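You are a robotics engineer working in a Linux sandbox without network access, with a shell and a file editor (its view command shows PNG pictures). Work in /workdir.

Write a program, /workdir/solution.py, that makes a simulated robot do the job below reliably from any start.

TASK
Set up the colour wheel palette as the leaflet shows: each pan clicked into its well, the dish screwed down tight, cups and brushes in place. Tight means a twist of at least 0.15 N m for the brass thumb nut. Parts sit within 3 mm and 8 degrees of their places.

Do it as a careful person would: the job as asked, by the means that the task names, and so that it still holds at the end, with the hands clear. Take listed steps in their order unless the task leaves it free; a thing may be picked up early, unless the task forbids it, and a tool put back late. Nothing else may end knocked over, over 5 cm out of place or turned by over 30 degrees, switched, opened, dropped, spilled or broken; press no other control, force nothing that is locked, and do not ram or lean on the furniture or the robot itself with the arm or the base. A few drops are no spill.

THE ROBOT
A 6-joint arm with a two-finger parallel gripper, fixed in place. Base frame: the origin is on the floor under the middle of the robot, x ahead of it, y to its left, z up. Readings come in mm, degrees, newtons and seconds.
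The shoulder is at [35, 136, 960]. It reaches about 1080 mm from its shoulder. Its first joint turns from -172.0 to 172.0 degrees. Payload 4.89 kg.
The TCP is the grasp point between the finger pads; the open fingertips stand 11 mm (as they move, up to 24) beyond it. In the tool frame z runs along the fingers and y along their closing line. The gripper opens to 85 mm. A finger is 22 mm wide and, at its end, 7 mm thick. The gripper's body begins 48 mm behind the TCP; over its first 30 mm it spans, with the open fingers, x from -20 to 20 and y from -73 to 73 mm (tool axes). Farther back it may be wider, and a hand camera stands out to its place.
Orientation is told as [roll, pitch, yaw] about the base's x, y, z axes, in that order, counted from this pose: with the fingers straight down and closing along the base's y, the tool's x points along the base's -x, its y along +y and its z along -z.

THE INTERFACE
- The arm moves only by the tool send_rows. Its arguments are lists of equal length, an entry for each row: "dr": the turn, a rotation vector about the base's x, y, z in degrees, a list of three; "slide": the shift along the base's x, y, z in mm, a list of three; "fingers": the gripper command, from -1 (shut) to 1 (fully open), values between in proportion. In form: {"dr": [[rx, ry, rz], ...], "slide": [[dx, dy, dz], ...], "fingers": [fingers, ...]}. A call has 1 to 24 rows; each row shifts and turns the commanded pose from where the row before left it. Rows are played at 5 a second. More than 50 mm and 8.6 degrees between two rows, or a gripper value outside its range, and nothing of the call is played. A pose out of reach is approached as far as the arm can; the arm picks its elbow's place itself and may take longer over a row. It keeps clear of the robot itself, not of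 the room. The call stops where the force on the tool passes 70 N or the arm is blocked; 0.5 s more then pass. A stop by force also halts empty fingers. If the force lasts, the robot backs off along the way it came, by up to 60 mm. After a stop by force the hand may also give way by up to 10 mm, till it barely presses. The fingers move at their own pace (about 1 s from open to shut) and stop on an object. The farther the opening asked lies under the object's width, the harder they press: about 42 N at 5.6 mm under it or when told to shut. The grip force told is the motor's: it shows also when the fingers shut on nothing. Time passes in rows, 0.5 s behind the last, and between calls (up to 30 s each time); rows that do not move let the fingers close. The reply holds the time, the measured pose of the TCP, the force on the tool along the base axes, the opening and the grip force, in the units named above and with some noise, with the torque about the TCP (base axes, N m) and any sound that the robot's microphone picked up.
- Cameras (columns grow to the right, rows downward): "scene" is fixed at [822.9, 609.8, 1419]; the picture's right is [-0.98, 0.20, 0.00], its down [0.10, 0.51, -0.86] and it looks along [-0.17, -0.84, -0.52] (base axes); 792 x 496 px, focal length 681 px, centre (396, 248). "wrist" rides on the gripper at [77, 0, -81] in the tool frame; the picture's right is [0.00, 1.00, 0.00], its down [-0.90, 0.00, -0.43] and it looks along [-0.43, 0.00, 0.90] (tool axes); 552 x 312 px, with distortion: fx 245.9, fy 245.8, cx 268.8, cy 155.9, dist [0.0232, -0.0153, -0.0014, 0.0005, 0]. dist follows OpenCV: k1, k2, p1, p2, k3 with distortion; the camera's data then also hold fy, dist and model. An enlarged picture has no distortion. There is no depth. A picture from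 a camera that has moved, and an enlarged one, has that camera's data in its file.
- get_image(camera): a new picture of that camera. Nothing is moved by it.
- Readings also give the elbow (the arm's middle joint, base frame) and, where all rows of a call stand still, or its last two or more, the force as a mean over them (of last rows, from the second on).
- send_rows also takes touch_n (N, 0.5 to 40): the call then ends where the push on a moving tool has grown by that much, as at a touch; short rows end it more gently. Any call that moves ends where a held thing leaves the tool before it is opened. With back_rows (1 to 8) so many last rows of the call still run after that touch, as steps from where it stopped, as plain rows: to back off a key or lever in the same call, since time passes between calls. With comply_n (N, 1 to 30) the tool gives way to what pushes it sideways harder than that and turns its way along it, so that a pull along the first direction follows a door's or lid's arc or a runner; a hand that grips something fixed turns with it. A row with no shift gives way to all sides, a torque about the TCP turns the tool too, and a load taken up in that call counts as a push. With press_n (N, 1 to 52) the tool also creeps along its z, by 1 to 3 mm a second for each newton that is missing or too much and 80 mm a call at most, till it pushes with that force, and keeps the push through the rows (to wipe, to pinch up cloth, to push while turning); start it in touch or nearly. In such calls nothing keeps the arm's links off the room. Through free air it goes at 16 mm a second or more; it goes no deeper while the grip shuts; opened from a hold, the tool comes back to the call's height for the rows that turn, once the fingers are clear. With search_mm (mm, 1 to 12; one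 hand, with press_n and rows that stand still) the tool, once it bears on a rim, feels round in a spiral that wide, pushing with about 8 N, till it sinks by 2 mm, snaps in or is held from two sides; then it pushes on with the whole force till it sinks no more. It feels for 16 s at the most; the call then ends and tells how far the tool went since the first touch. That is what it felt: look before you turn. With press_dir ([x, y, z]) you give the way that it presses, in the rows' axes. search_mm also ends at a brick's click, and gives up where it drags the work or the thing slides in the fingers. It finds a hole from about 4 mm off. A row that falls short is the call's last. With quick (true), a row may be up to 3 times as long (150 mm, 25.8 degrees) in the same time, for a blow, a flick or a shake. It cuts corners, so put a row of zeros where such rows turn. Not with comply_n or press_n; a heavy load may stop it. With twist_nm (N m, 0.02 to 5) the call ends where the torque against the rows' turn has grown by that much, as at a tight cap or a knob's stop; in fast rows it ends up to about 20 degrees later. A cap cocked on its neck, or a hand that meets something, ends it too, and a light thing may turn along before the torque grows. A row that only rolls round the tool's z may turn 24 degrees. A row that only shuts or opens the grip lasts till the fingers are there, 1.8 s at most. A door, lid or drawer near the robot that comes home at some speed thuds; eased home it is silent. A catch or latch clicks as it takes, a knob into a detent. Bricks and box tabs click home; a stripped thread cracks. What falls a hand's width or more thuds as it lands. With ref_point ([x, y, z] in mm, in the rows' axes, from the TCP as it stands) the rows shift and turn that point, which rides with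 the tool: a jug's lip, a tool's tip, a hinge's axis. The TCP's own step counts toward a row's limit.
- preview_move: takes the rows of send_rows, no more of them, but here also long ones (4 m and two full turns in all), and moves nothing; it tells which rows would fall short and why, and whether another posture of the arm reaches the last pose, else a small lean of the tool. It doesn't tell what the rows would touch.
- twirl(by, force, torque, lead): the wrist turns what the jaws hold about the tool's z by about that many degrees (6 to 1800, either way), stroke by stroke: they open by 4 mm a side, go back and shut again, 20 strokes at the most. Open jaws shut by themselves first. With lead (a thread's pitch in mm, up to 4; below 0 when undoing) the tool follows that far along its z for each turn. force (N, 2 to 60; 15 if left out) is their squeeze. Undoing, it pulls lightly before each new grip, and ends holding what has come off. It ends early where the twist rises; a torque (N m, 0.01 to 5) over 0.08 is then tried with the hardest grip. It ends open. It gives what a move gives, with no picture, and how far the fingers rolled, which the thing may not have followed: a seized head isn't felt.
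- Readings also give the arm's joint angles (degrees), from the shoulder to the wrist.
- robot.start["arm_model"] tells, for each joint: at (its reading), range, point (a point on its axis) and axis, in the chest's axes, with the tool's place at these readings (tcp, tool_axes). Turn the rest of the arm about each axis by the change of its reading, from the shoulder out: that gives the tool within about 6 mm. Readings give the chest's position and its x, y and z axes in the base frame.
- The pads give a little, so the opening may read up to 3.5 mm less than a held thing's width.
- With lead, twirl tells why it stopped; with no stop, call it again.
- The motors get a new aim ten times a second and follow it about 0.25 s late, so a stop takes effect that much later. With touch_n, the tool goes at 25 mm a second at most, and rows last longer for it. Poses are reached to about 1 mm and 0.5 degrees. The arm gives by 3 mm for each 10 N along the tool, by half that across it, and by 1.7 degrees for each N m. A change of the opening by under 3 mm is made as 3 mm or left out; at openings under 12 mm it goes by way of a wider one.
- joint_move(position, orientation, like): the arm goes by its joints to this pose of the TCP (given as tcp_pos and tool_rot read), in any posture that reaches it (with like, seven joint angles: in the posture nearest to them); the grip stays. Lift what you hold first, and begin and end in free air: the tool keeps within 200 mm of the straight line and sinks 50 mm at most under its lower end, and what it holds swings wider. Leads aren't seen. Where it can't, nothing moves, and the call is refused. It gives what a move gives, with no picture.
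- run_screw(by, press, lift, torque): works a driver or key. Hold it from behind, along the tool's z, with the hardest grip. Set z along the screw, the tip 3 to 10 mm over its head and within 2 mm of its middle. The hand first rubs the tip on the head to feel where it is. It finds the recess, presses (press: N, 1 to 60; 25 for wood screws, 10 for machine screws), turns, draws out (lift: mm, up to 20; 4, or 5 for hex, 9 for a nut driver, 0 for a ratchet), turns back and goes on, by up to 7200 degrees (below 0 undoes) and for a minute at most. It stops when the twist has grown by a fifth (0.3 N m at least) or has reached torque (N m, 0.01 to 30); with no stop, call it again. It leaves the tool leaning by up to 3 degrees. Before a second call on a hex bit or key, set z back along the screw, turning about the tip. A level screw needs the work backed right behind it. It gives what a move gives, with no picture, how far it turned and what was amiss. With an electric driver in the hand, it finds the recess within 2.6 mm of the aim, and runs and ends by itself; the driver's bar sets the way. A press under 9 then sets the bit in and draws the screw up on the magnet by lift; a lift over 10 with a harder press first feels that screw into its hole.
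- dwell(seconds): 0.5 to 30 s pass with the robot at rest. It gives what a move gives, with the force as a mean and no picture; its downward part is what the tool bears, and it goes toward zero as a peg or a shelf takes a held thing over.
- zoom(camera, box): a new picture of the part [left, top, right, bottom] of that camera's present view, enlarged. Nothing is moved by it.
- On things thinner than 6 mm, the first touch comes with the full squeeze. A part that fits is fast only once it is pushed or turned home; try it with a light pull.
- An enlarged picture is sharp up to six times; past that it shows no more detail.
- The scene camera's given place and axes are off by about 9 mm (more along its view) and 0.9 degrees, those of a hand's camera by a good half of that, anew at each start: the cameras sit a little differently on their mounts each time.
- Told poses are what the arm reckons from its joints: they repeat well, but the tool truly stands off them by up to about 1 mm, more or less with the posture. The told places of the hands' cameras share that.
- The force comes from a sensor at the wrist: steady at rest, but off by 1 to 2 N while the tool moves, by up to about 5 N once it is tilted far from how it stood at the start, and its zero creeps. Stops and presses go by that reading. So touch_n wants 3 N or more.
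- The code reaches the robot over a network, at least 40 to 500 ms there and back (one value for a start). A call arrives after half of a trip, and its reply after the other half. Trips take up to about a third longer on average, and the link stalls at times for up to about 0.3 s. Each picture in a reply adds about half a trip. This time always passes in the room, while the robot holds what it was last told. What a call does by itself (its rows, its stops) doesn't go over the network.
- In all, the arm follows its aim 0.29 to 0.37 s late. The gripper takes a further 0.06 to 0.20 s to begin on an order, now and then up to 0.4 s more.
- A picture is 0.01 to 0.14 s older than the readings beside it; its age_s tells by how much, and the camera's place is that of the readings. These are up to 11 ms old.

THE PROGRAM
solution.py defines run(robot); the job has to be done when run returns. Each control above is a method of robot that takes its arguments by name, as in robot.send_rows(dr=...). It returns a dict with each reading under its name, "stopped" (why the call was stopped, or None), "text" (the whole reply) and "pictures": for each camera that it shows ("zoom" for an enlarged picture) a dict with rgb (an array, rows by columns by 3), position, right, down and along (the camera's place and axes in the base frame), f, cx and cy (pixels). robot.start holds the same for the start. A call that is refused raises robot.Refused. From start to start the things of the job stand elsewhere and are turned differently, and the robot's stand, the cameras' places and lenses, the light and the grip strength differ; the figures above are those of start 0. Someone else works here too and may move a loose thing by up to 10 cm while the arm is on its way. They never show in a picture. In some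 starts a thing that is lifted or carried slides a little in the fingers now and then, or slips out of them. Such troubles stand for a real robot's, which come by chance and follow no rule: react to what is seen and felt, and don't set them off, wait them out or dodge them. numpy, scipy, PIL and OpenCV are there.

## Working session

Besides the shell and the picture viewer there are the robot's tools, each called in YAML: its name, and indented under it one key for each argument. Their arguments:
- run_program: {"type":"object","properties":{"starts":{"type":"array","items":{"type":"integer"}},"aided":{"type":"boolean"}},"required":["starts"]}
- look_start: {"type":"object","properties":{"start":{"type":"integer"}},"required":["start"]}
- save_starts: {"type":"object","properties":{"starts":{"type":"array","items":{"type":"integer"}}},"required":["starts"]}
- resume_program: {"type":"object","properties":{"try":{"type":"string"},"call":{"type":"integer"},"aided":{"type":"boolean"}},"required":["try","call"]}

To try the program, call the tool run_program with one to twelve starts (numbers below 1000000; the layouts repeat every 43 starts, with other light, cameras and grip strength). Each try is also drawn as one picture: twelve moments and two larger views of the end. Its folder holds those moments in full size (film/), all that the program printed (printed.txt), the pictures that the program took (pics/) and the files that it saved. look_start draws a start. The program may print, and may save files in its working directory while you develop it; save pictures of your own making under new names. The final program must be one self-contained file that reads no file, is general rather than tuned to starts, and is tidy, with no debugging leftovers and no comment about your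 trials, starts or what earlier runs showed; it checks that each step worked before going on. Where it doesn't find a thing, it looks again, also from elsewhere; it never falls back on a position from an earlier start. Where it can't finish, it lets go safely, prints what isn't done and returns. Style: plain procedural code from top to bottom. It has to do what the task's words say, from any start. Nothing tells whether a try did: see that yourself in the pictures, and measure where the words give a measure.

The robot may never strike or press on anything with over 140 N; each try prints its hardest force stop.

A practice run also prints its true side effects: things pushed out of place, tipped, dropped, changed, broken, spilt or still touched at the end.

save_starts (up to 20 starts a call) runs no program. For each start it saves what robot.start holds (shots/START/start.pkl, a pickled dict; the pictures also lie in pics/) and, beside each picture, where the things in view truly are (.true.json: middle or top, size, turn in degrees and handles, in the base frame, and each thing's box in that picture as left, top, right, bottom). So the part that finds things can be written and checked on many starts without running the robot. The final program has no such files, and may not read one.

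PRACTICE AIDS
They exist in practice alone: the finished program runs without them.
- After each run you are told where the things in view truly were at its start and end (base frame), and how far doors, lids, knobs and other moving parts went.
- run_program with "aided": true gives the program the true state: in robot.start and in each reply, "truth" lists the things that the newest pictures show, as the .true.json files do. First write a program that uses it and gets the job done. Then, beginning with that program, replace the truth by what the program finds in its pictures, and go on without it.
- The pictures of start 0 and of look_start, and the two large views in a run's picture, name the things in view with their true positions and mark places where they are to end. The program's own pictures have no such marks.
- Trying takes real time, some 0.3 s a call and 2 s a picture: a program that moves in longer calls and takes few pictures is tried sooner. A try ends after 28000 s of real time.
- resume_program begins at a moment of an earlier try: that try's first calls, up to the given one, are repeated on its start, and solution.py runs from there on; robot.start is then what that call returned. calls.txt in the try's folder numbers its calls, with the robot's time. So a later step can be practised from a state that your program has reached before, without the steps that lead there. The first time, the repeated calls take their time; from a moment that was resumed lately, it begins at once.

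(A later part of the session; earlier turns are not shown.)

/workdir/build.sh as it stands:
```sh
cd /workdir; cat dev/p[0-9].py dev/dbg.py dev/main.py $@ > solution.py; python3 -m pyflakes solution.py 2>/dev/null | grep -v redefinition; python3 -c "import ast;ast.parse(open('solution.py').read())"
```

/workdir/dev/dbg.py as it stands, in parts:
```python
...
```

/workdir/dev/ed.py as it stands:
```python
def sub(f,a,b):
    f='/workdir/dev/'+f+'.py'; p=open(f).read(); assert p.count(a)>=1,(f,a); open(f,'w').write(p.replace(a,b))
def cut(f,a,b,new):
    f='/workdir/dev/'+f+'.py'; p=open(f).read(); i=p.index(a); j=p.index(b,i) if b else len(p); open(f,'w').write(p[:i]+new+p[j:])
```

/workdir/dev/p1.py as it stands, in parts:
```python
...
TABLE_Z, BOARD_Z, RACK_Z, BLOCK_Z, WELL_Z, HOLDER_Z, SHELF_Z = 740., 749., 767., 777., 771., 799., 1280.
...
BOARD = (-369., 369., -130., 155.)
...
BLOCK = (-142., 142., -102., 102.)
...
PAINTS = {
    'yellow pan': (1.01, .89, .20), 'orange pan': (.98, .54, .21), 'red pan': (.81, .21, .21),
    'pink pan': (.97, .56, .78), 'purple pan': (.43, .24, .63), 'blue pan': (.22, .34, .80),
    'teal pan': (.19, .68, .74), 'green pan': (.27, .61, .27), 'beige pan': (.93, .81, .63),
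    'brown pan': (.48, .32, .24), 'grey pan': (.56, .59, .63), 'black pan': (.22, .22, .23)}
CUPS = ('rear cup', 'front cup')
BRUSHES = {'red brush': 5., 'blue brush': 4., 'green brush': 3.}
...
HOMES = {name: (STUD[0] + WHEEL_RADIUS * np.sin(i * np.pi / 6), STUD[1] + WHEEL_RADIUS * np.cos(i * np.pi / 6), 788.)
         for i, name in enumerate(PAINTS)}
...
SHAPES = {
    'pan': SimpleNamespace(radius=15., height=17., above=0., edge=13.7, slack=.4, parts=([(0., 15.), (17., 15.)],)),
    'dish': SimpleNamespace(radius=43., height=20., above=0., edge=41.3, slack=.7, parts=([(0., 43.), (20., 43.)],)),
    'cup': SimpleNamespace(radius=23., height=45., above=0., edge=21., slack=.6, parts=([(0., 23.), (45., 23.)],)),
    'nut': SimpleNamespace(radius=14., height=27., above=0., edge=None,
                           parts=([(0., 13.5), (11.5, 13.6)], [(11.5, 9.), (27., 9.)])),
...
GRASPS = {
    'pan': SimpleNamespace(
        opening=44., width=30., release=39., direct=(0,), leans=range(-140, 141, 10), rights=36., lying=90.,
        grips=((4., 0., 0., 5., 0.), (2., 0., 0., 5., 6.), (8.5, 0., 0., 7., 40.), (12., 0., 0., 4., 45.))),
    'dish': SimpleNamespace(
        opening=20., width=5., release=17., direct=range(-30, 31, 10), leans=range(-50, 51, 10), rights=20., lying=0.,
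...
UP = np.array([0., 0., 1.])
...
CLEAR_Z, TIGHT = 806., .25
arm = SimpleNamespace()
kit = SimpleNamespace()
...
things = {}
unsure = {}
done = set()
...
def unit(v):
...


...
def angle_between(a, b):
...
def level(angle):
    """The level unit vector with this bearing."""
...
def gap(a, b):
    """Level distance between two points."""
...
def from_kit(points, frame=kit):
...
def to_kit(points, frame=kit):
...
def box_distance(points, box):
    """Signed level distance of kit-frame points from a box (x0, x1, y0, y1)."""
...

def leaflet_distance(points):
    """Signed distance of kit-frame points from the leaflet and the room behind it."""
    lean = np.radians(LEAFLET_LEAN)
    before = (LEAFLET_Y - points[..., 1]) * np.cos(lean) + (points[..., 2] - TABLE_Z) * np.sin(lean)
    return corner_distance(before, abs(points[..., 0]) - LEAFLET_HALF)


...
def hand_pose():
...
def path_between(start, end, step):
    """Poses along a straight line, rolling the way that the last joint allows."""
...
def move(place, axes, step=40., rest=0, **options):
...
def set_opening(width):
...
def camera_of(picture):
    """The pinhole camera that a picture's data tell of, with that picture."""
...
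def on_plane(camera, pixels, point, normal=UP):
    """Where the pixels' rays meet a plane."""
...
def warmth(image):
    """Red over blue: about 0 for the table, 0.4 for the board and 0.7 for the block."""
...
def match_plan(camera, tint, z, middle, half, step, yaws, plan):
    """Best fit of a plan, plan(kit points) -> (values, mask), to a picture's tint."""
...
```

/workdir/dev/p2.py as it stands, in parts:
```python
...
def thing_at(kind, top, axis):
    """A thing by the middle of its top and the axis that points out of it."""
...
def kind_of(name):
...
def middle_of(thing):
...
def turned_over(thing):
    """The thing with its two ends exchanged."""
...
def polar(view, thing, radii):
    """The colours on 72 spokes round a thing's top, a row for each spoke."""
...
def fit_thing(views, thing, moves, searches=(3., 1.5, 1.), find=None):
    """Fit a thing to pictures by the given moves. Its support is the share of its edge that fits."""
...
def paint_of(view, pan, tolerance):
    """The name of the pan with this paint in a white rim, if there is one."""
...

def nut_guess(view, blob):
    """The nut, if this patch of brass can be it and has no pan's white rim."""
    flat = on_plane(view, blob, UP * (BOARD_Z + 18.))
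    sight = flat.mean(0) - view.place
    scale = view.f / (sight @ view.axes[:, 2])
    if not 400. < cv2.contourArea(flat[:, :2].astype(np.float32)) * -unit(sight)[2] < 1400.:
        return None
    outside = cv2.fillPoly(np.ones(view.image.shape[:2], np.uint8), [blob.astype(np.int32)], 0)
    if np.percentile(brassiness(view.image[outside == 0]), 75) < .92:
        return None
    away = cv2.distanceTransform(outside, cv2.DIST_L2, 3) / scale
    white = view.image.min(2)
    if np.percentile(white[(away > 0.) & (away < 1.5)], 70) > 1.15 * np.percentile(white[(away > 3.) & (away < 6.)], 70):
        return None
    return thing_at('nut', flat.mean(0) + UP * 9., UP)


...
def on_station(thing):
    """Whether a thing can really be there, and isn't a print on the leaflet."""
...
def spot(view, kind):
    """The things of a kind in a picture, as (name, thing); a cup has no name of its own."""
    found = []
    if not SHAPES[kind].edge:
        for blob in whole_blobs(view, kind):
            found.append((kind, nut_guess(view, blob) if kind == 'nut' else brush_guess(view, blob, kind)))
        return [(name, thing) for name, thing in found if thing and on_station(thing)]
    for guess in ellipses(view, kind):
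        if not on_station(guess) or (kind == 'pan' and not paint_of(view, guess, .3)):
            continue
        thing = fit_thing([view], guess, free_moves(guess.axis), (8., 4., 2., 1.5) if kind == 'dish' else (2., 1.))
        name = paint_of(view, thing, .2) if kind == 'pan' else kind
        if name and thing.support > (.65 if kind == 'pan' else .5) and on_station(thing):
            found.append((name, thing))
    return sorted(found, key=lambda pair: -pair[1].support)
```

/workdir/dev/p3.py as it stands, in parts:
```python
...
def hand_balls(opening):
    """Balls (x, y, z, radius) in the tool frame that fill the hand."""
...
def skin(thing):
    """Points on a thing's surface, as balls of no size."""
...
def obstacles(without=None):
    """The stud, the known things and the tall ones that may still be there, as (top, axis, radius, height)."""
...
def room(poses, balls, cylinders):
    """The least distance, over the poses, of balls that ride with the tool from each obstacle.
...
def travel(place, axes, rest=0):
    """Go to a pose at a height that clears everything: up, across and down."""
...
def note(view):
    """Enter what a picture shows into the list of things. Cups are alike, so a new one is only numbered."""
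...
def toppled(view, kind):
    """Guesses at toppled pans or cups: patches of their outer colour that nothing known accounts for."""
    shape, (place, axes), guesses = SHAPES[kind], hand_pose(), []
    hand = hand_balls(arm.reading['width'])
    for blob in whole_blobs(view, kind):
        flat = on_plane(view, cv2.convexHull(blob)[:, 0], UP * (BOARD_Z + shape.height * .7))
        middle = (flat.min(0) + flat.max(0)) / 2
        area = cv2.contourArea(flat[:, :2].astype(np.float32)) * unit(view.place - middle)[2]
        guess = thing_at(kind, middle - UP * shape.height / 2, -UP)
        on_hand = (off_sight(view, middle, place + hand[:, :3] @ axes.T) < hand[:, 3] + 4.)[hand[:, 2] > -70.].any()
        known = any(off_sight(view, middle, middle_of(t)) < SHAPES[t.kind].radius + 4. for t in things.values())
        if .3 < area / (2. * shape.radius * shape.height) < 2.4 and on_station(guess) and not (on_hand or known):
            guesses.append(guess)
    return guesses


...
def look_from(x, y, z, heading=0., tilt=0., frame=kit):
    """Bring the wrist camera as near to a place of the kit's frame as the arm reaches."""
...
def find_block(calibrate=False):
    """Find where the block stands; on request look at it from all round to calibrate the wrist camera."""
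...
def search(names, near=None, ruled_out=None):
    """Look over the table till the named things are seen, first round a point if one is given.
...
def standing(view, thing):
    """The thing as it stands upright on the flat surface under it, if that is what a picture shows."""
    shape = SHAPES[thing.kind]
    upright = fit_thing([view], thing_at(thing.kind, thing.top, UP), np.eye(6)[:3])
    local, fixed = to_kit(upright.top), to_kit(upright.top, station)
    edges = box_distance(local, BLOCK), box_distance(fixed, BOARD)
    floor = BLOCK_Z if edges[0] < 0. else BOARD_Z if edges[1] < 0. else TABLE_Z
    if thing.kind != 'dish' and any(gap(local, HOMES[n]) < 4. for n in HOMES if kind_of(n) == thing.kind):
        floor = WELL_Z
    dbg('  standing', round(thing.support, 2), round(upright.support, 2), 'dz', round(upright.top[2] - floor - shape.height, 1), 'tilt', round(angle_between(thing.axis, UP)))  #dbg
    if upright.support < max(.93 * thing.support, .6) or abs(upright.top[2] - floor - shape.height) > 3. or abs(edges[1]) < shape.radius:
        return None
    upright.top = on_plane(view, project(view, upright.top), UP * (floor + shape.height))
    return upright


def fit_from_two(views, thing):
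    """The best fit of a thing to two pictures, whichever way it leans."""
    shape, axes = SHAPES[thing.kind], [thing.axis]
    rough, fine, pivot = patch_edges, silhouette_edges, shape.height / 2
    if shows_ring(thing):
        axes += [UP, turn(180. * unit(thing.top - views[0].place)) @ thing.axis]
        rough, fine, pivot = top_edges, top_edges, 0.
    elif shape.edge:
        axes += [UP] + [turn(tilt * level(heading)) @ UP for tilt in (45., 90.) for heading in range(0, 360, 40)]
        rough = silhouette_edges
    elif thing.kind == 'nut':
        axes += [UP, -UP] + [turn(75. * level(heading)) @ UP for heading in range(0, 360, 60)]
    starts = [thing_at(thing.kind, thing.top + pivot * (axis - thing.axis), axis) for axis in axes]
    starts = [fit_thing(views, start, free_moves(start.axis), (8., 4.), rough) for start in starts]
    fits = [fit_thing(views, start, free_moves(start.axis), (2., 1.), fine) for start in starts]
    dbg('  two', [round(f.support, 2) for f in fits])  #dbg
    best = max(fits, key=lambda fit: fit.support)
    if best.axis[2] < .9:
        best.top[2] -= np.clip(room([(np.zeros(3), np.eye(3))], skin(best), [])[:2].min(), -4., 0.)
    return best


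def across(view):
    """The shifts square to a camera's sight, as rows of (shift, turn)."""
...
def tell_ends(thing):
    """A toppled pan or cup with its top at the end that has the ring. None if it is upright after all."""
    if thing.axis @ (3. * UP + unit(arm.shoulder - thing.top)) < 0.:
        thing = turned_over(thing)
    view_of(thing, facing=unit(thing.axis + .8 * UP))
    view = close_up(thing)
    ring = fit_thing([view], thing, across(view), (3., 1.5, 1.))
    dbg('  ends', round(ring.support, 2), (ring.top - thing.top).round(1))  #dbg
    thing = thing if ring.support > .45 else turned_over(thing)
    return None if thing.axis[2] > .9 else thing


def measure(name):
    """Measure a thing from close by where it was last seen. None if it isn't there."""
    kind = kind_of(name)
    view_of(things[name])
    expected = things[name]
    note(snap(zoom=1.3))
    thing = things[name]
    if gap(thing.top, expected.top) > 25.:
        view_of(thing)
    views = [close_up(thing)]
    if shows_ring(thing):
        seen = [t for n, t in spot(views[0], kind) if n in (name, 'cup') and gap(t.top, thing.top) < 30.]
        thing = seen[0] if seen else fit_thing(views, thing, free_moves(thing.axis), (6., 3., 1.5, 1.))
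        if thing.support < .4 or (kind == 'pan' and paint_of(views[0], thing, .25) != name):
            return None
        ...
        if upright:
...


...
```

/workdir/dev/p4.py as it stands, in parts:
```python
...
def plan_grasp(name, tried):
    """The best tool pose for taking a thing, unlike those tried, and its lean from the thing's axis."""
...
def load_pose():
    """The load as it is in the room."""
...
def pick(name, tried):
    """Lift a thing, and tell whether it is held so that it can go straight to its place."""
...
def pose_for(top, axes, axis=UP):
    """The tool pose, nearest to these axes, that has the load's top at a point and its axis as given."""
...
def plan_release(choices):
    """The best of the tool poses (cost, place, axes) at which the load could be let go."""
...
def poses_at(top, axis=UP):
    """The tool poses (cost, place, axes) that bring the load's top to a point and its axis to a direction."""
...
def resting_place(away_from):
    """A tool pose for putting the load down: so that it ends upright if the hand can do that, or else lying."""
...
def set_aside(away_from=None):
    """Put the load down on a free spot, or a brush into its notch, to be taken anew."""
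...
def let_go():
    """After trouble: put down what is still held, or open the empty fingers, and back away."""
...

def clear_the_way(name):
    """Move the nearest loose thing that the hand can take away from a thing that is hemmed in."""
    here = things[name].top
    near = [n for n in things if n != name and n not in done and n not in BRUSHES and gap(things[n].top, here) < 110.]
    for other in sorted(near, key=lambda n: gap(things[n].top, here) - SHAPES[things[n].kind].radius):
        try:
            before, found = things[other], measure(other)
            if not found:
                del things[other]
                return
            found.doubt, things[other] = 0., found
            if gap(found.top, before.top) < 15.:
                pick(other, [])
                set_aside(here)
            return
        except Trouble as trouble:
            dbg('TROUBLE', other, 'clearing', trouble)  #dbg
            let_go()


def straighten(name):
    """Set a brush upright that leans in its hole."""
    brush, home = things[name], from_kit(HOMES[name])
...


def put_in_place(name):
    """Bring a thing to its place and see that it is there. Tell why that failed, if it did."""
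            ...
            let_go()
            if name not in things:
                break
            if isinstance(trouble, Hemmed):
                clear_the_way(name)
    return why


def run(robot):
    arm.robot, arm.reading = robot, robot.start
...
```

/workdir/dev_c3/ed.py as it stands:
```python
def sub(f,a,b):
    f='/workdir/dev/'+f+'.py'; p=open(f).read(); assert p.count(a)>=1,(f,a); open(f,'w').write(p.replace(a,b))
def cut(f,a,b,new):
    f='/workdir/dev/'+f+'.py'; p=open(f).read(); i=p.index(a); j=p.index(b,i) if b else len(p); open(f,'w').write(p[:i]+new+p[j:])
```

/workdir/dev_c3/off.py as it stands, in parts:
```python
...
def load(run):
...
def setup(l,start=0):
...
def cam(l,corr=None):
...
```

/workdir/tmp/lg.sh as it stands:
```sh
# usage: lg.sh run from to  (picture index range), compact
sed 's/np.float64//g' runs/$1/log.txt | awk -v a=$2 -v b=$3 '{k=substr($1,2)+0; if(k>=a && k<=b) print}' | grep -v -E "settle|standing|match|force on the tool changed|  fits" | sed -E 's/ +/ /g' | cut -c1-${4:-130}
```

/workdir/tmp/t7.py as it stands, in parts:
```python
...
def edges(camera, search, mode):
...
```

```bash
cd /workdir && cat > /tmp/e.py <<'E'
exec(open('/workdir/dev/ed.py').read())
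sub('p3',"""    if best.axis[2] < .9:
        best.top[2]""","""    if best.axis[2] < .9 or fine is silhouette_edges:
        best.top[2]""")
sub('p1',"(12., 0., 0., 4., 45.))),","(12.5, 0., 0., 4., 45.))),")
E
python3 /tmp/e.py; sh build.sh tmp/x.py; cat > tmp/g2.py <<'E'
exec(open('/workdir/dev/off.py').read())
L=load('017_start12'); l=L[113]; setup(l); vars(station).update(l['station']); arm.shoulder=l['shoulder']; things.update(l['things']); arm.load=None
def dbg(*a): pass
for name,kind in (('grey pan','pan'),('rear cup','cup'),('nut','nut')):
  H=SHAPES[kind].height
  for lab,top,axis in (('down',[-101,-180,740],-UP),('lying',[-101,-180,740+SHAPES[kind].radius],level(30))):
    things.pop('grey pan',None); things.pop('rear cup',None); things.pop('nut',None)
    things[name]=thing_at(kind,from_kit(top),axis)
    try:
        p,a,lean=plan_grasp(name,[]); print(name,lab,lean,round(angle_between(a[:,2],-UP)),((things[name].top-p)@a).round(1))
        t=things.pop(name); arm.load=thing_at(kind,(t.top-p)@a,t.axis@a); arm.load_name=name
        arm.reading=dict(arm.reading); p2,a2=resting_place(None); print('   rest tilt',angle_between(a2@arm.load.axis,UP)); arm.load=None
    except Trouble as t: print(name,lab,t)
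E
python3 tmp/g2.py
```

```text
grey pan down 130 50 [-9.6 -0.  27.6]
   rest tilt 90.0
grey pan lying 40 50 [-2.6  0.  15.5]
   rest tilt 1.0445185666553309e-14
rear cup down 130 50 [-10.7  -0.   24.6]
   rest tilt 89.99999999999999
rear cup lying 40 50 [-9.   0.   4.9]
   rest tilt 1.0445185666553309e-14
nut down 130 50 [-11.9  -0.   25.5]
   rest tilt 95.0
nut lying 40 50 [-3.9  0.  14.1]
   rest tilt 1.0445185666553309e-14
```

run_program:
  starts: [12]

```text
start 12: the program ran to its end; ended at 853 s after 689 calls; force stops 0; side effects: none; picture: runs/018_start12/film.png
truly, at the start (base frame, mm): palette block middle [732.0, -251.0, 774.0], turned -135.0 degrees; mixing dish middle [640.0, -514.0, 759.0], turned -42.0 degrees; water cup middle [541.0, -336.0, 771.0], turned -135.0 degrees; water cup middle [598.0, -392.0, 771.0], turned -135.0 degrees; short red brush middle [471.0, -462.0, 767.0], turned -135.0 degrees; short blue brush middle [522.0, -406.0, 766.0], turned -135.0 degrees; short green brush middle [493.0, -431.0, 764.0], turned -135.0 degrees; round yellow pan middle [690.0, -21.0, 748.0], turned 86.0 degrees; round orange pan middle [741.0, 14.0, 748.0], turned -151.0 degrees; round red pan middle [1071.0, -98.0, 757.0], turned -11.0 degrees; round pink pan middle [1002.0, -173.0, 757.0], turned -131.0 degrees; round purple pan middle [974.0, -219.0, 757.0], turned -42.0 degrees; round blue pan middle [1014.0, -20.0, 757.0], turned 118.0 degrees; round teal pan middle [854.0, -103.0, 757.0], turned -135.0 degrees; round green pan middle [924.0, 70.0, 757.0], turned -68.0 degrees; round beige pan middle [974.0, 14.0, 757.0], turned 99.0 degrees
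truly, at the end (base frame, mm): palette block middle [732.0, -251.0, 774.0], turned -135.0 degrees; mixing dish middle [639.0, -514.0, 759.0], turned -42.0 degrees; water cup middle [463.0, -266.0, 762.0], turned 164.0 degrees; water cup middle [658.0, -319.0, 793.0], turned -165.0 degrees; short red brush middle [733.0, -349.0, 854.0], turned -133.0 degrees; short blue brush middle [522.0, -406.0, 766.0], turned -135.0 degrees; short green brush middle [493.0, -431.0, 764.0], turned -135.0 degrees; round yellow pan middle [814.0, -276.0, 780.0], turned 150.0 degrees; round orange pan middle [741.0, 14.0, 748.0], turned -151.0 degrees; round red pan middle [1070.0, -98.0, 757.0], turned -11.0 degrees; round pink pan middle [1001.0, -173.0, 757.0], turned -131.0 degrees; round purple pan middle [974.0, -219.0, 757.0], turned -42.0 degrees; round blue pan middle [1014.0, -20.0, 757.0], turned 118.0 degrees; round teal pan middle [854.0, -103.0, 757.0], turned -135.0 degrees; round green pan middle [924.0, 70.0, 757.0], turned -68.0 degrees; round beige pan middle [974.0, 14.0, 757.0], turned 99.0 degrees
The front cup is not in place: it is not to be found.
real 835 pics 374

 SUMMARY done 5 ['orange pan', 'red pan', 'pink pan', 'purple pan', 'blue pan', 'teal pan', 'green pan', 'beige pan', 'brown pan', 'black pan', 'dish', 'nut', 'front cup', 'blue brush', 'green brush'] troubles ['181 front cup: it is not in the fingers', '185 front cup: it is not in the fingers', '341 front cup: it is not to be found']
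```

```bash
cd /workdir && sh tmp/lg.sh 018_start12 100 400 140 | grep -v -E "\] (two|still)" | cut -c1-140 | head -150
```

```text
[101 212] toppled? [array([-102., -181., 752.]), array([-102., -181., 752.]), array([-388., 68., 752.]), array([-380., 81., 752.]), array([-
[105 225] ends 0.22 [ 2.6 -1.8 -0.1]
[105 225] inspect grey pan [-101.5 -179.4 740.2] tilt 179 sup 0.97
[105 225] pick grey pan lean 130 tilt 51 at [ -86. -179. 765.] stretch 405 roll 99
[107 237] aside grey pan [-116. -176. 770.] tilt 40
[111 254] ends 0.4 [-0.1 0.5 0. ]
[111 254] inspect grey pan [-107.1 -179.8 754.9] tilt 90 sup 0.93
[111 254] pick grey pan lean 40 tilt 50 at [-117. -177. 767.] stretch 709 roll -25
[113 272] aside grey pan [ -89. -183. 767.] tilt 40
[115 282] not there grey pan
[120 285] toppled? [array([-101., -181., 752.]), array([-101., -181., 752.]), array([-388., 64., 752.]), array([-380., 72., 752.]), array([-
[124 299] ends 0.18 [-3.2 -0.3 -0.1]
[124 299] inspect grey pan [-100.8 -179.8 740.2] tilt 179 sup 0.97
[124 299] pick grey pan lean 130 tilt 51 at [ -86. -179. 765.] stretch 410 roll 96
[126 312] aside grey pan [-116. -176. 770.] tilt 40
[130 329] ends 0.57 [-0.1 -0. -0. ]
[130 329] inspect grey pan [ -90.8 -180.1 754.9] tilt 90 sup 0.93
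[130 329] pick grey pan lean 40 tilt 50 at [ -81. -183. 767.] stretch 367 roll 123
[132 341] aside grey pan [-111. -177. 767.] tilt 40
[134 351] inspect grey pan [ -99.4 -179.6 757. ] tilt 0 sup 1.0
[134 351] pick grey pan lean 0 tilt 0 at [ -99. -180. 772.] stretch 506 roll 132
[136 360] slide [ 0. 0. -0.1] 0.0 0.73
[136 363] lower grey pan [-0.2 0.2 1.1] False [0.4, 0.2, 1.3]
[136 364] ['heard: snap']
[136 364] press {'press_n': 24.0} [-105.3 37.1 787.9] True [-4.2, 1.3, 21.3]
[138 370] inspect grey pan [-105.8 36.9 788. ] tilt 0 sup 1.0
[138 370] DONE grey pan 0.5
[144 375] block [ 731.2 -251.53 0. -135.15 4.34 7.7 -1.87 0.06 -0.29 -0.06] inl 143 144
[146 378] inspect rear cup [195. 5.8 794. ] tilt 0 sup 0.97
[146 378] pick rear cup lean -40 tilt 40 at [195. 16. 792.] stretch 746 roll -2
[147 386] travel room 9.5
[148 391] aside rear cup [ 150. -217. 773.] tilt 50
[148 398] FLIPPED rear cup 1
[150 401] not there rear cup
[155 403] toppled? [array([ 160., -201., 758.]), array([ 160., -201., 758.]), array([ 160., -200., 758.])]
[159 418] ends 0.99 [-0.1 0.2 -0.8]
[159 418] inspect rear cup [ 148.4 -218. 762.8] tilt 90 sup 0.96
[159 418] pick rear cup lean -40 tilt 50 at [ 149. -216. 773.] stretch 277 roll 37
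[161 429] aside rear cup [ 145. -211. 784.] tilt 40
[163 438] inspect rear cup [ 139.4 -219.4 785. ] tilt 0 sup 0.98
[163 438] pick rear cup lean 0 tilt 0 at [ 139. -219. 787.] stretch 347 roll 33
[165 449] slide [ 0. 0. -0.7] 0.0 0.88
[165 452] lower rear cup [-0.1 0.2 -0.3] False [0.8, 0.2, -0.1]
[167 456] inspect rear cup [ 99.9 -4.5 816. ] tilt 0 sup 0.98
[167 456] DONE rear cup 0.5
[169 458] inspect front cup [195.2 -74.2 794. ] tilt 0 sup 0.97
[169 458] pick front cup lean -40 tilt 40 at [200. -66. 792.] stretch 635 roll 16
[171 471] aside front cup [ 170. -217. 773.] tilt 50
[175 490] ends 0.72 [-0.3 0.3 -0.3]
[175 490] inspect front cup [ 168.8 -218.3 762.8] tilt 90 sup 0.9
[175 490] pick front cup lean 50 tilt 40 at [ 190. -183. 775.] stretch 513 roll 16
[177 503] aside front cup [ 194. -190. 782.] tilt 50
[177 511] FLIPPED front cup 2
[180 517] inspect front cup [ 194.2 -165.5 829.6] tilt 37 sup 0.37
[180 517] pick front cup lean 0 tilt 37 at [ 195. -165. 831.] stretch 544 roll 56
[181 523] LOST front cup 0.0
[181 523] TROUBLE front cup it is not in the fingers
[181 523] LOST front cup 0.0
[184 532] inspect front cup [ 195.1 -161.3 843. ] tilt 22 sup 0.43
[184 532] pick front cup lean 0 tilt 22 at [ 196. -161. 845.] stretch 436 roll 140
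[185 539] LOST front cup 0.0
[185 539] TROUBLE front cup it is not in the fingers
[185 539] LOST front cup 0.0
[188 554] not there front cup
[193 559] toppled? [array([ 199., -179., 758.]), array([ 199., -179., 758.]), array([ 200., -179., 758.])]
[196 565] not there front cup
[201 572] toppled? []
[206 577] toppled? []
[211 586] toppled? []
[216 592] toppled? []
[221 596] toppled? []
[226 601] toppled? []
[231 613] toppled? []
[236 622] toppled? []
[241 626] toppled? []
[246 634] toppled? []
[246 634] toppled? []
[251 640] toppled? []
[256 644] toppled? []
[261 647] toppled? []
[266 651] toppled? []
[271 655] toppled? []
[276 660] toppled? []
[281 670] toppled? []
[286 679] toppled? []
[291 686] toppled? []
[296 689] toppled? []
[301 694] toppled? []
[306 697] toppled? []
[311 702] toppled? []
[316 709] toppled? []
[321 717] toppled? []
[326 726] toppled? []
[331 731] toppled? []
[336 734] toppled? []
[341 737] toppled? []
[341 737] TROUBLE front cup it is not to be found
[344 745] inspect red brush [333.5 -12. 765.2] tilt 90 sup 0.56
[344 745] pick red brush lean 60 tilt 30 at [334. -35. 779.] stretch 644 roll -12
[346 758] end [0.5] [7.53]
[346 758] end [0.5] [10.5]
[346 758] slide [-0.9 0.9 0. ] 0.0 0.0
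[346 764] lower red brush [-0.4 0.2 -1.2] False [2.1, -2.0, -0.1]
[349 771] inspect red brush [ 68.1 70.4 874.6] tilt 0 sup 0.64
[349 771] DONE red brush 0.8
[352 776] inspect red brush [ 67.8 70.7 874.5] tilt 0 sup 0.63
[352 776] pick red brush lean 50 tilt 50 at [ 68. 58. 854.] stretch 493 roll 7
[356 790] inspect red brush [ 65.9 75.8 875.2] tilt 4 sup 0.64
[356 790] pick red brush lean 50 tilt 46 at [ 72. 63. 855.] stretch 489 roll -16
[356 790] travel room 9.7
[357 800] straight [-0.2 0.2 -1.5] [3.5, -0.9, 0.8]
[360 808] inspect red brush [ 65.8 73.2 874.7] tilt 2 sup 0.62
[360 808] pick red brush lean 50 tilt 48 at [ 77. 67. 855.] stretch 538 roll -63
[361 818] straight [ 0.3 0.3 -2. ] [1.2, 1.0, 1.8]
[364 826] inspect red brush [ 66.7 71. 874.5] tilt 0 sup 0.63
[364 826] DONE red brush 1.9
[367 831] inspect red brush [ 67.3 71. 874.7] tilt 0 sup 0.63
[367 831] pick red brush lean 50 tilt 50 at [ 78. 66. 854.] stretch 533 roll -64
[371 846] inspect red brush [ 67.5 70.9 874.7] tilt 0 sup 0.62
[371 846] DONE red brush 1.2
[374 851] inspect red brush [ 67.6 71.7 874.5] tilt 0 sup 0.58
[374 851] DONE red brush 1.2
```

```bash
cd /workdir && cat tmp/vl.py; python3 tmp/vl.py 018_start12 4 0.6 91 104 110 129 158 174 178 179 182 183 186 187 193 194 195 340
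```

```text
import sys
exec(open('/workdir/dev/off.py').read())
# usage: vl.py run cols scale idx...   (idx: a:b or n or tag)
L=load(sys.argv[1]); cols=int(sys.argv[2]); sc=float(sys.argv[3]); idx=[]
for a in sys.argv[4:]:
    if ':' in a: idx+=list(range(len(L)))[slice(*[int(v) if v else None for v in a.split(':')])]
    elif a.lstrip('-').isdigit(): idx.append(int(a)%len(L))
    else: idx+=[k for k,l in enumerate(L) if a in l['tag']]
ims=[]
for k in idx:
    i=bgr(L[k]['pic']['rgb'],sc); text(i,f"{k} {L[k]['tag']}"); ims.append(i)
mont(ims,cols); print(len(L),idx)
374 [91, 104, 110, 129, 158, 174, 178, 179, 182, 183, 186, 187, 193, 194, 195, 340]
```

View /workdir/tmp/a.png

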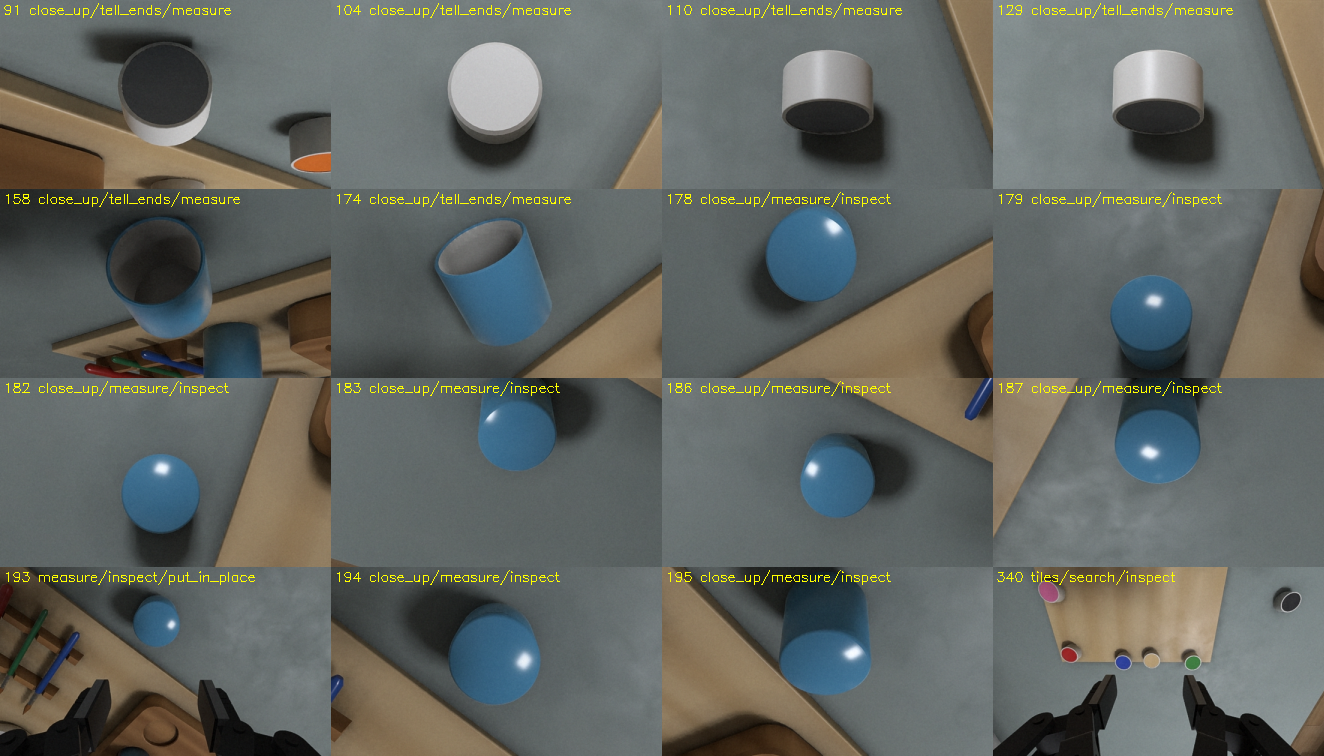

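```bash
cd /workdir && cat > /tmp/e.py <<'E'
exec(open('/workdir/dev/ed.py').read())
sub('p2','''def nut_guess(view, blob):''','''def name_of(view, thing, tolerance):
    """What the top of a pan, cup or dish shows it to be. None for a pan's or a cup's bottom."""
    if thing.kind == 'pan':
        return paint_of(view, thing, tolerance)
    inside = np.nan_to_num(warmth(polar(view, thing, np.linspace(3., 17., 8))))
    return None if thing.kind == 'cup' and np.median(inside) < -.5 else thing.kind


def nut_guess(view, blob):''')
sub('p2',"name = paint_of(view, thing, .2) if kind == 'pan' else kind","name = name_of(view, thing, .2)")
sub('p2',"if not on_station(guess) or (kind == 'pan' and not paint_of(view, guess, .3)):","if not (on_station(guess) and name_of(view, guess, .3)):")
sub('p3',"if thing.support < .4 or (kind == 'pan' and paint_of(views[0], thing, .25) != name):","if thing.support < .4 or name_of(views[0], thing, .25) not in (name, 'cup'):")
sub('p3','''    dbg('  ends', round(ring.support, 2), (ring.top - thing.top).round(1))  #dbg
    thing = thing if ring.support > .45 else turned_over(thing)
''','''    dbg('  ends', round(ring.support, 2), (ring.top - thing.top).round(1), name_of(view, ring, .3))  #dbg
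    thing = thing if name_of(view, ring, .3) else turned_over(thing)
''')
sub('p1','''def leaflet_distance(points):''','''def floor_under(point):
    """The height of the block, the board or the table, whichever lies under a point."""
    if box_distance(to_kit(point), BLOCK) < 0.:
        return BLOCK_Z
    return BOARD_Z if box_distance(to_kit(point, station), BOARD) < 0. else TABLE_Z


def leaflet_distance(points):''')
cut('p3',"    local, fixed = to_kit(upright.top), to_kit","    dbg('  standing'",'''    floor = floor_under(upright.top)
    if thing.kind != 'dish' and any(gap(to_kit(upright.top), HOMES[n]) < 4. for n in HOMES if kind_of(n) == thing.kind):
        floor = WELL_Z
    overhangs = abs(box_distance(to_kit(upright.top, station), BOARD)) < shape.radius
''')
sub('p3',"> 3. or abs(edges[1]) < shape.radius:","> 3. or overhangs:")
cut('p3',"        flat = on_plane(view, cv2.convexHull(blob)[:, 0], UP * (BOARD_Z","        area = ",'''        for floor in (BLOCK_Z, BOARD_Z, TABLE_Z):
            flat = on_plane(view, cv2.convexHull(blob)[:, 0], UP * (floor + (shape.radius + shape.height / 2) / 2))
            middle = (flat.min(0) + flat.max(0)) / 2
            if floor_under(middle) >= floor:
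                break
''')
E
python3 /tmp/e.py; cat > tmp/t5.py <<'E'
exec(open('/workdir/dev/off.py').read())
L=load('018_start12')
def st(k):
    l=L[k]; setup(l); vars(station).update(l['station']); arm.shoulder=l['shoulder']; things.clear(); things.update(l['things']); arm.load=None; arm.offset=l['offset']
for k,name in ((91,'grey pan'),(104,'grey pan'),(110,'grey pan'),(123,'grey pan'),(129,'grey pan'),(158,'rear cup'),(174,'front cup')):
    st(k); vs=[cam(L[k-2]),cam(L[k-1])]; t=fit_from_two(vs,things[name])
    if t.axis @ (3. * UP + unit(arm.shoulder - t.top)) < 0.: t=turned_over(t)
    v=cam(L[k]); ring=fit_thing([v],t,across(v),(3.,1.5,1.))
    ins=np.median(polar(v,ring,np.linspace(3,11,9)).reshape(-1,3),axis=0); r=polar(v,ring,np.linspace(13.8,15.3,7)); w=np.median(r[np.arange(len(r)), r.min(2).argmax(1)], axis=0)
    print(k,name,name_of(v,ring,.3),ins,w,ins/w,np.median(warmth(polar(v,ring,np.linspace(3,17,8)))))
st(190); things.pop('front cup',None)
for k in range(188,193):
    g=toppled(cam(L[k]),'cup'); print([to_kit(middle_of(x)).round() for x in g])
    if g: G=g[0]
t=fit_from_two([cam(L[194]),cam(L[195])],G); print(to_kit(t.top),t.axis,t.support)
E
python3 tmp/t5.py | cut -c1-170
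```

```text
  two [np.float64(0.85), np.float64(0.44), np.float64(0.28), np.float64(0.34), np.float64(0.34), np.float64(0.44), np.float64(0.27), np.float64(0.26), np.float64(0.37), n
91 grey pan brown pan [43.57  45.069 45.409] [105.991 111.84  110.013] [0.411 0.403 0.413] -0.035190985
  two [np.float64(0.97), np.float64(0.96), np.float64(0.46), np.float64(0.4), np.float64(0.43), np.float64(0.34), np.float64(0.29), np.float64(0.29), np.float64(0.97), np
104 grey pan None [194.03  194.819 195.745] [162.211 164.039 163.162] [1.196 1.188 1.2  ] -0.008872533
  two [np.float64(0.93), np.float64(0.38), np.float64(0.27), np.float64(0.29), np.float64(0.23), np.float64(0.3), np.float64(0.29), np.float64(0.3), np.float64(0.31), np.
110 grey pan brown pan [33.588 34.097 33.837] [91.154 94.75  94.932] [0.368 0.36  0.356] 0.0026117996
  two [np.float64(0.92), np.float64(0.39), np.float64(0.46), np.float64(0.79), np.float64(0.4), np.float64(0.34), np.float64(0.29), np.float64(0.29), np.float64(0.97), np
123 grey pan None [173.075 173.964 174.826] [136.962 138.543 137.326] [1.264 1.256 1.273] -0.009168597
  two [np.float64(0.93), np.float64(0.31), np.float64(0.26), np.float64(0.31), np.float64(0.21), np.float64(0.4), np.float64(0.3), np.float64(0.32), np.float64(0.33), np.
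129 grey pan brown pan [40.218 40.771 40.209] [106.387 106.583 102.059] [0.378 0.383 0.394] 0.008193156
  two [np.float64(0.11), np.float64(0.12), np.float64(0.1), np.float64(0.17), np.float64(0.19), np.float64(0.27), np.float64(0.08), np.float64(0.14), np.float64(0.32), np
158 rear cup cup [28.696 27.698 25.532] [40.387 38.523 35.776] [0.711 0.719 0.714] 0.09644757
  two [np.float64(0.9), np.float64(0.44), np.float64(0.37), np.float64(0.36), np.float64(0.12), np.float64(0.22), np.float64(0.32), np.float64(0.29), np.float64(0.18), np
174 front cup cup [105.516 105.981 104.553] [100.873 101.565  98.975] [1.046 1.043 1.056] 0.0099814795
[array([ 200., -175.,  763.])]
[array([ 200., -175.,  763.])]
[]
[]
[array([ 201., -175.,  763.])]
  two [np.float64(0.89), np.float64(0.88), np.float64(0.25), np.float64(0.28), np.float64(0.22), np.float64(0.25), np.float64(0.21), np.float64(0.25), np.float64(0.24), n
[ 200.801 -178.113  740.326] [-0.004 -0.014 -1.   ] 0.8890367417390345
```

```bash
cd /workdir && cat > /tmp/e.py <<'E'
exec(open('/workdir/dev/ed.py').read())
sub('p3',"name_of(view, ring, .3)","name_of(view, ring, .4)")
cut('p4','def clear_the_way(name):','def straighten(name):','''def clear_the_way(name):
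    """Move the nearest loose thing that the hand can take away from a thing that is hemmed in, if there is one."""
    here = things[name].top
    near = [n for n in things if n != name and n not in done and n not in BRUSHES and gap(things[n].top, here) < 110.]
    for other in sorted(near, key=lambda n: gap(things[n].top, here) - SHAPES[things[n].kind].radius):
        try:
            before, found = things[other], measure(other)
            if not found:
                del things[other]
                return True
            found.doubt, things[other] = 0., found
            if gap(found.top, before.top) < 15.:
                pick(other, [])
                set_aside(here)
            return True
        except Trouble as trouble:
            dbg('TROUBLE', other, 'clearing', trouble)  #dbg
            let_go()
    return False


''')
sub('p4','''            if name not in things:
                break
            if isinstance(trouble, Hemmed):
                clear_the_way(name)
''','''            if name not in things or isinstance(trouble, Hemmed) and not clear_the_way(name):
                break
''')
cut('p4','def run(robot):',None,'''def survey():
    """Find the station in the scene picture, and then the block and the loose things with the wrist camera."""
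    scene = camera_of(arm.robot.start['pictures']['scene'])
    tint = np.clip(warmth(cv2.GaussianBlur(scene.image, (0, 0), 1.)), -.3, 1.3)
    _, kit.origin, kit.yaw = match_plan(scene, tint, 758., (0., 0.), 1500., 6., range(-180, 180, 3), station_plan)
    vars(station).update(vars(kit))
    place, axes = hand_pose()
    move(np.r_[place[:2], 920.], axes)
    views = find_block(calibrate=True)
    vars(station).update(vars(kit))
    for view in views:
        note(view)
    search(HOMES)


def run(robot):
    arm.robot, arm.reading = robot, robot.start
    arm.shoulder = np.array(robot.start['chest position']) + robot.start['arm_model']['point'][0]
    arm.offset, arm.correction, arm.gains = np.zeros(3), np.zeros(6), np.ones(3)
    arm.opening, arm.load, arm.load_name, arm.clicked = 85., None, None, False
    kit.touched = False
    things.clear()
    unsure.clear()
    done.clear()

    reasons = dict.fromkeys(HOMES, 'the work did not get that far')
    try:
        survey()
        for stage in (PAINTS, ['dish'], ['nut'], CUPS, BRUSHES):
            if 'dish' in stage:
                find_block()
            for name in 2 * list(stage):
                if name not in done and (name != 'nut' or 'dish' in done):
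                    reasons[name] = put_in_place(name)
        for name in (*CUPS, *BRUSHES):
            if name in done:
                reasons[name] = put_in_place(name)
        look_from(0., -200., 1040.)
    except (Trouble, robot.Refused) as trouble:
        print(f'The work was broken off: {trouble}.')
        let_go()
    for name in HOMES:
        if name not in done:
            print(f'The {name} is not in place: {reasons[name]}.')
''')
E
python3 /tmp/e.py
cat > tmp/x2.py <<'E'

# staged test: drop things on purpose during the carry
_MAXTR=40; _MAXT=3000
_bh = bring_home
_rng=np.random.default_rng()
_LEFT={n:1 for n in HOMES}
for _n in list(PAINTS)[5:]: _LEFT[_n]=0
def bring_home(name):
    if _LEFT[name]:
        _LEFT[name]-=1
        kind, top = arm.load.kind, from_kit(HOMES[name])
        axes = plan_release(poses_at(top))[1]
        goal=pose_for(top + 30. * UP, axes); here=hand_pose()
        f=_rng.uniform(.1,.95); path=path_between(here,goal,15.); p,a=path[int(f*len(path))]
        balls=np.r_[hand_balls(60.),skin(arm.load)]
        p=np.r_[p[:2],CLEAR_Z+4-(balls[:,:3]@a[2]-balls[:,3]).min()]
        while room([(p,a)],balls,obstacles()).min()<10: p[2]+=5
        travel(p,a); dbg('DROP',name,to_kit(load_pose().top).round())
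        set_opening(GRASPS[kind].release); set_opening(0.)
    _bh(name)
E
sh build.sh tmp/x2.py
```

```text
(no output)
```

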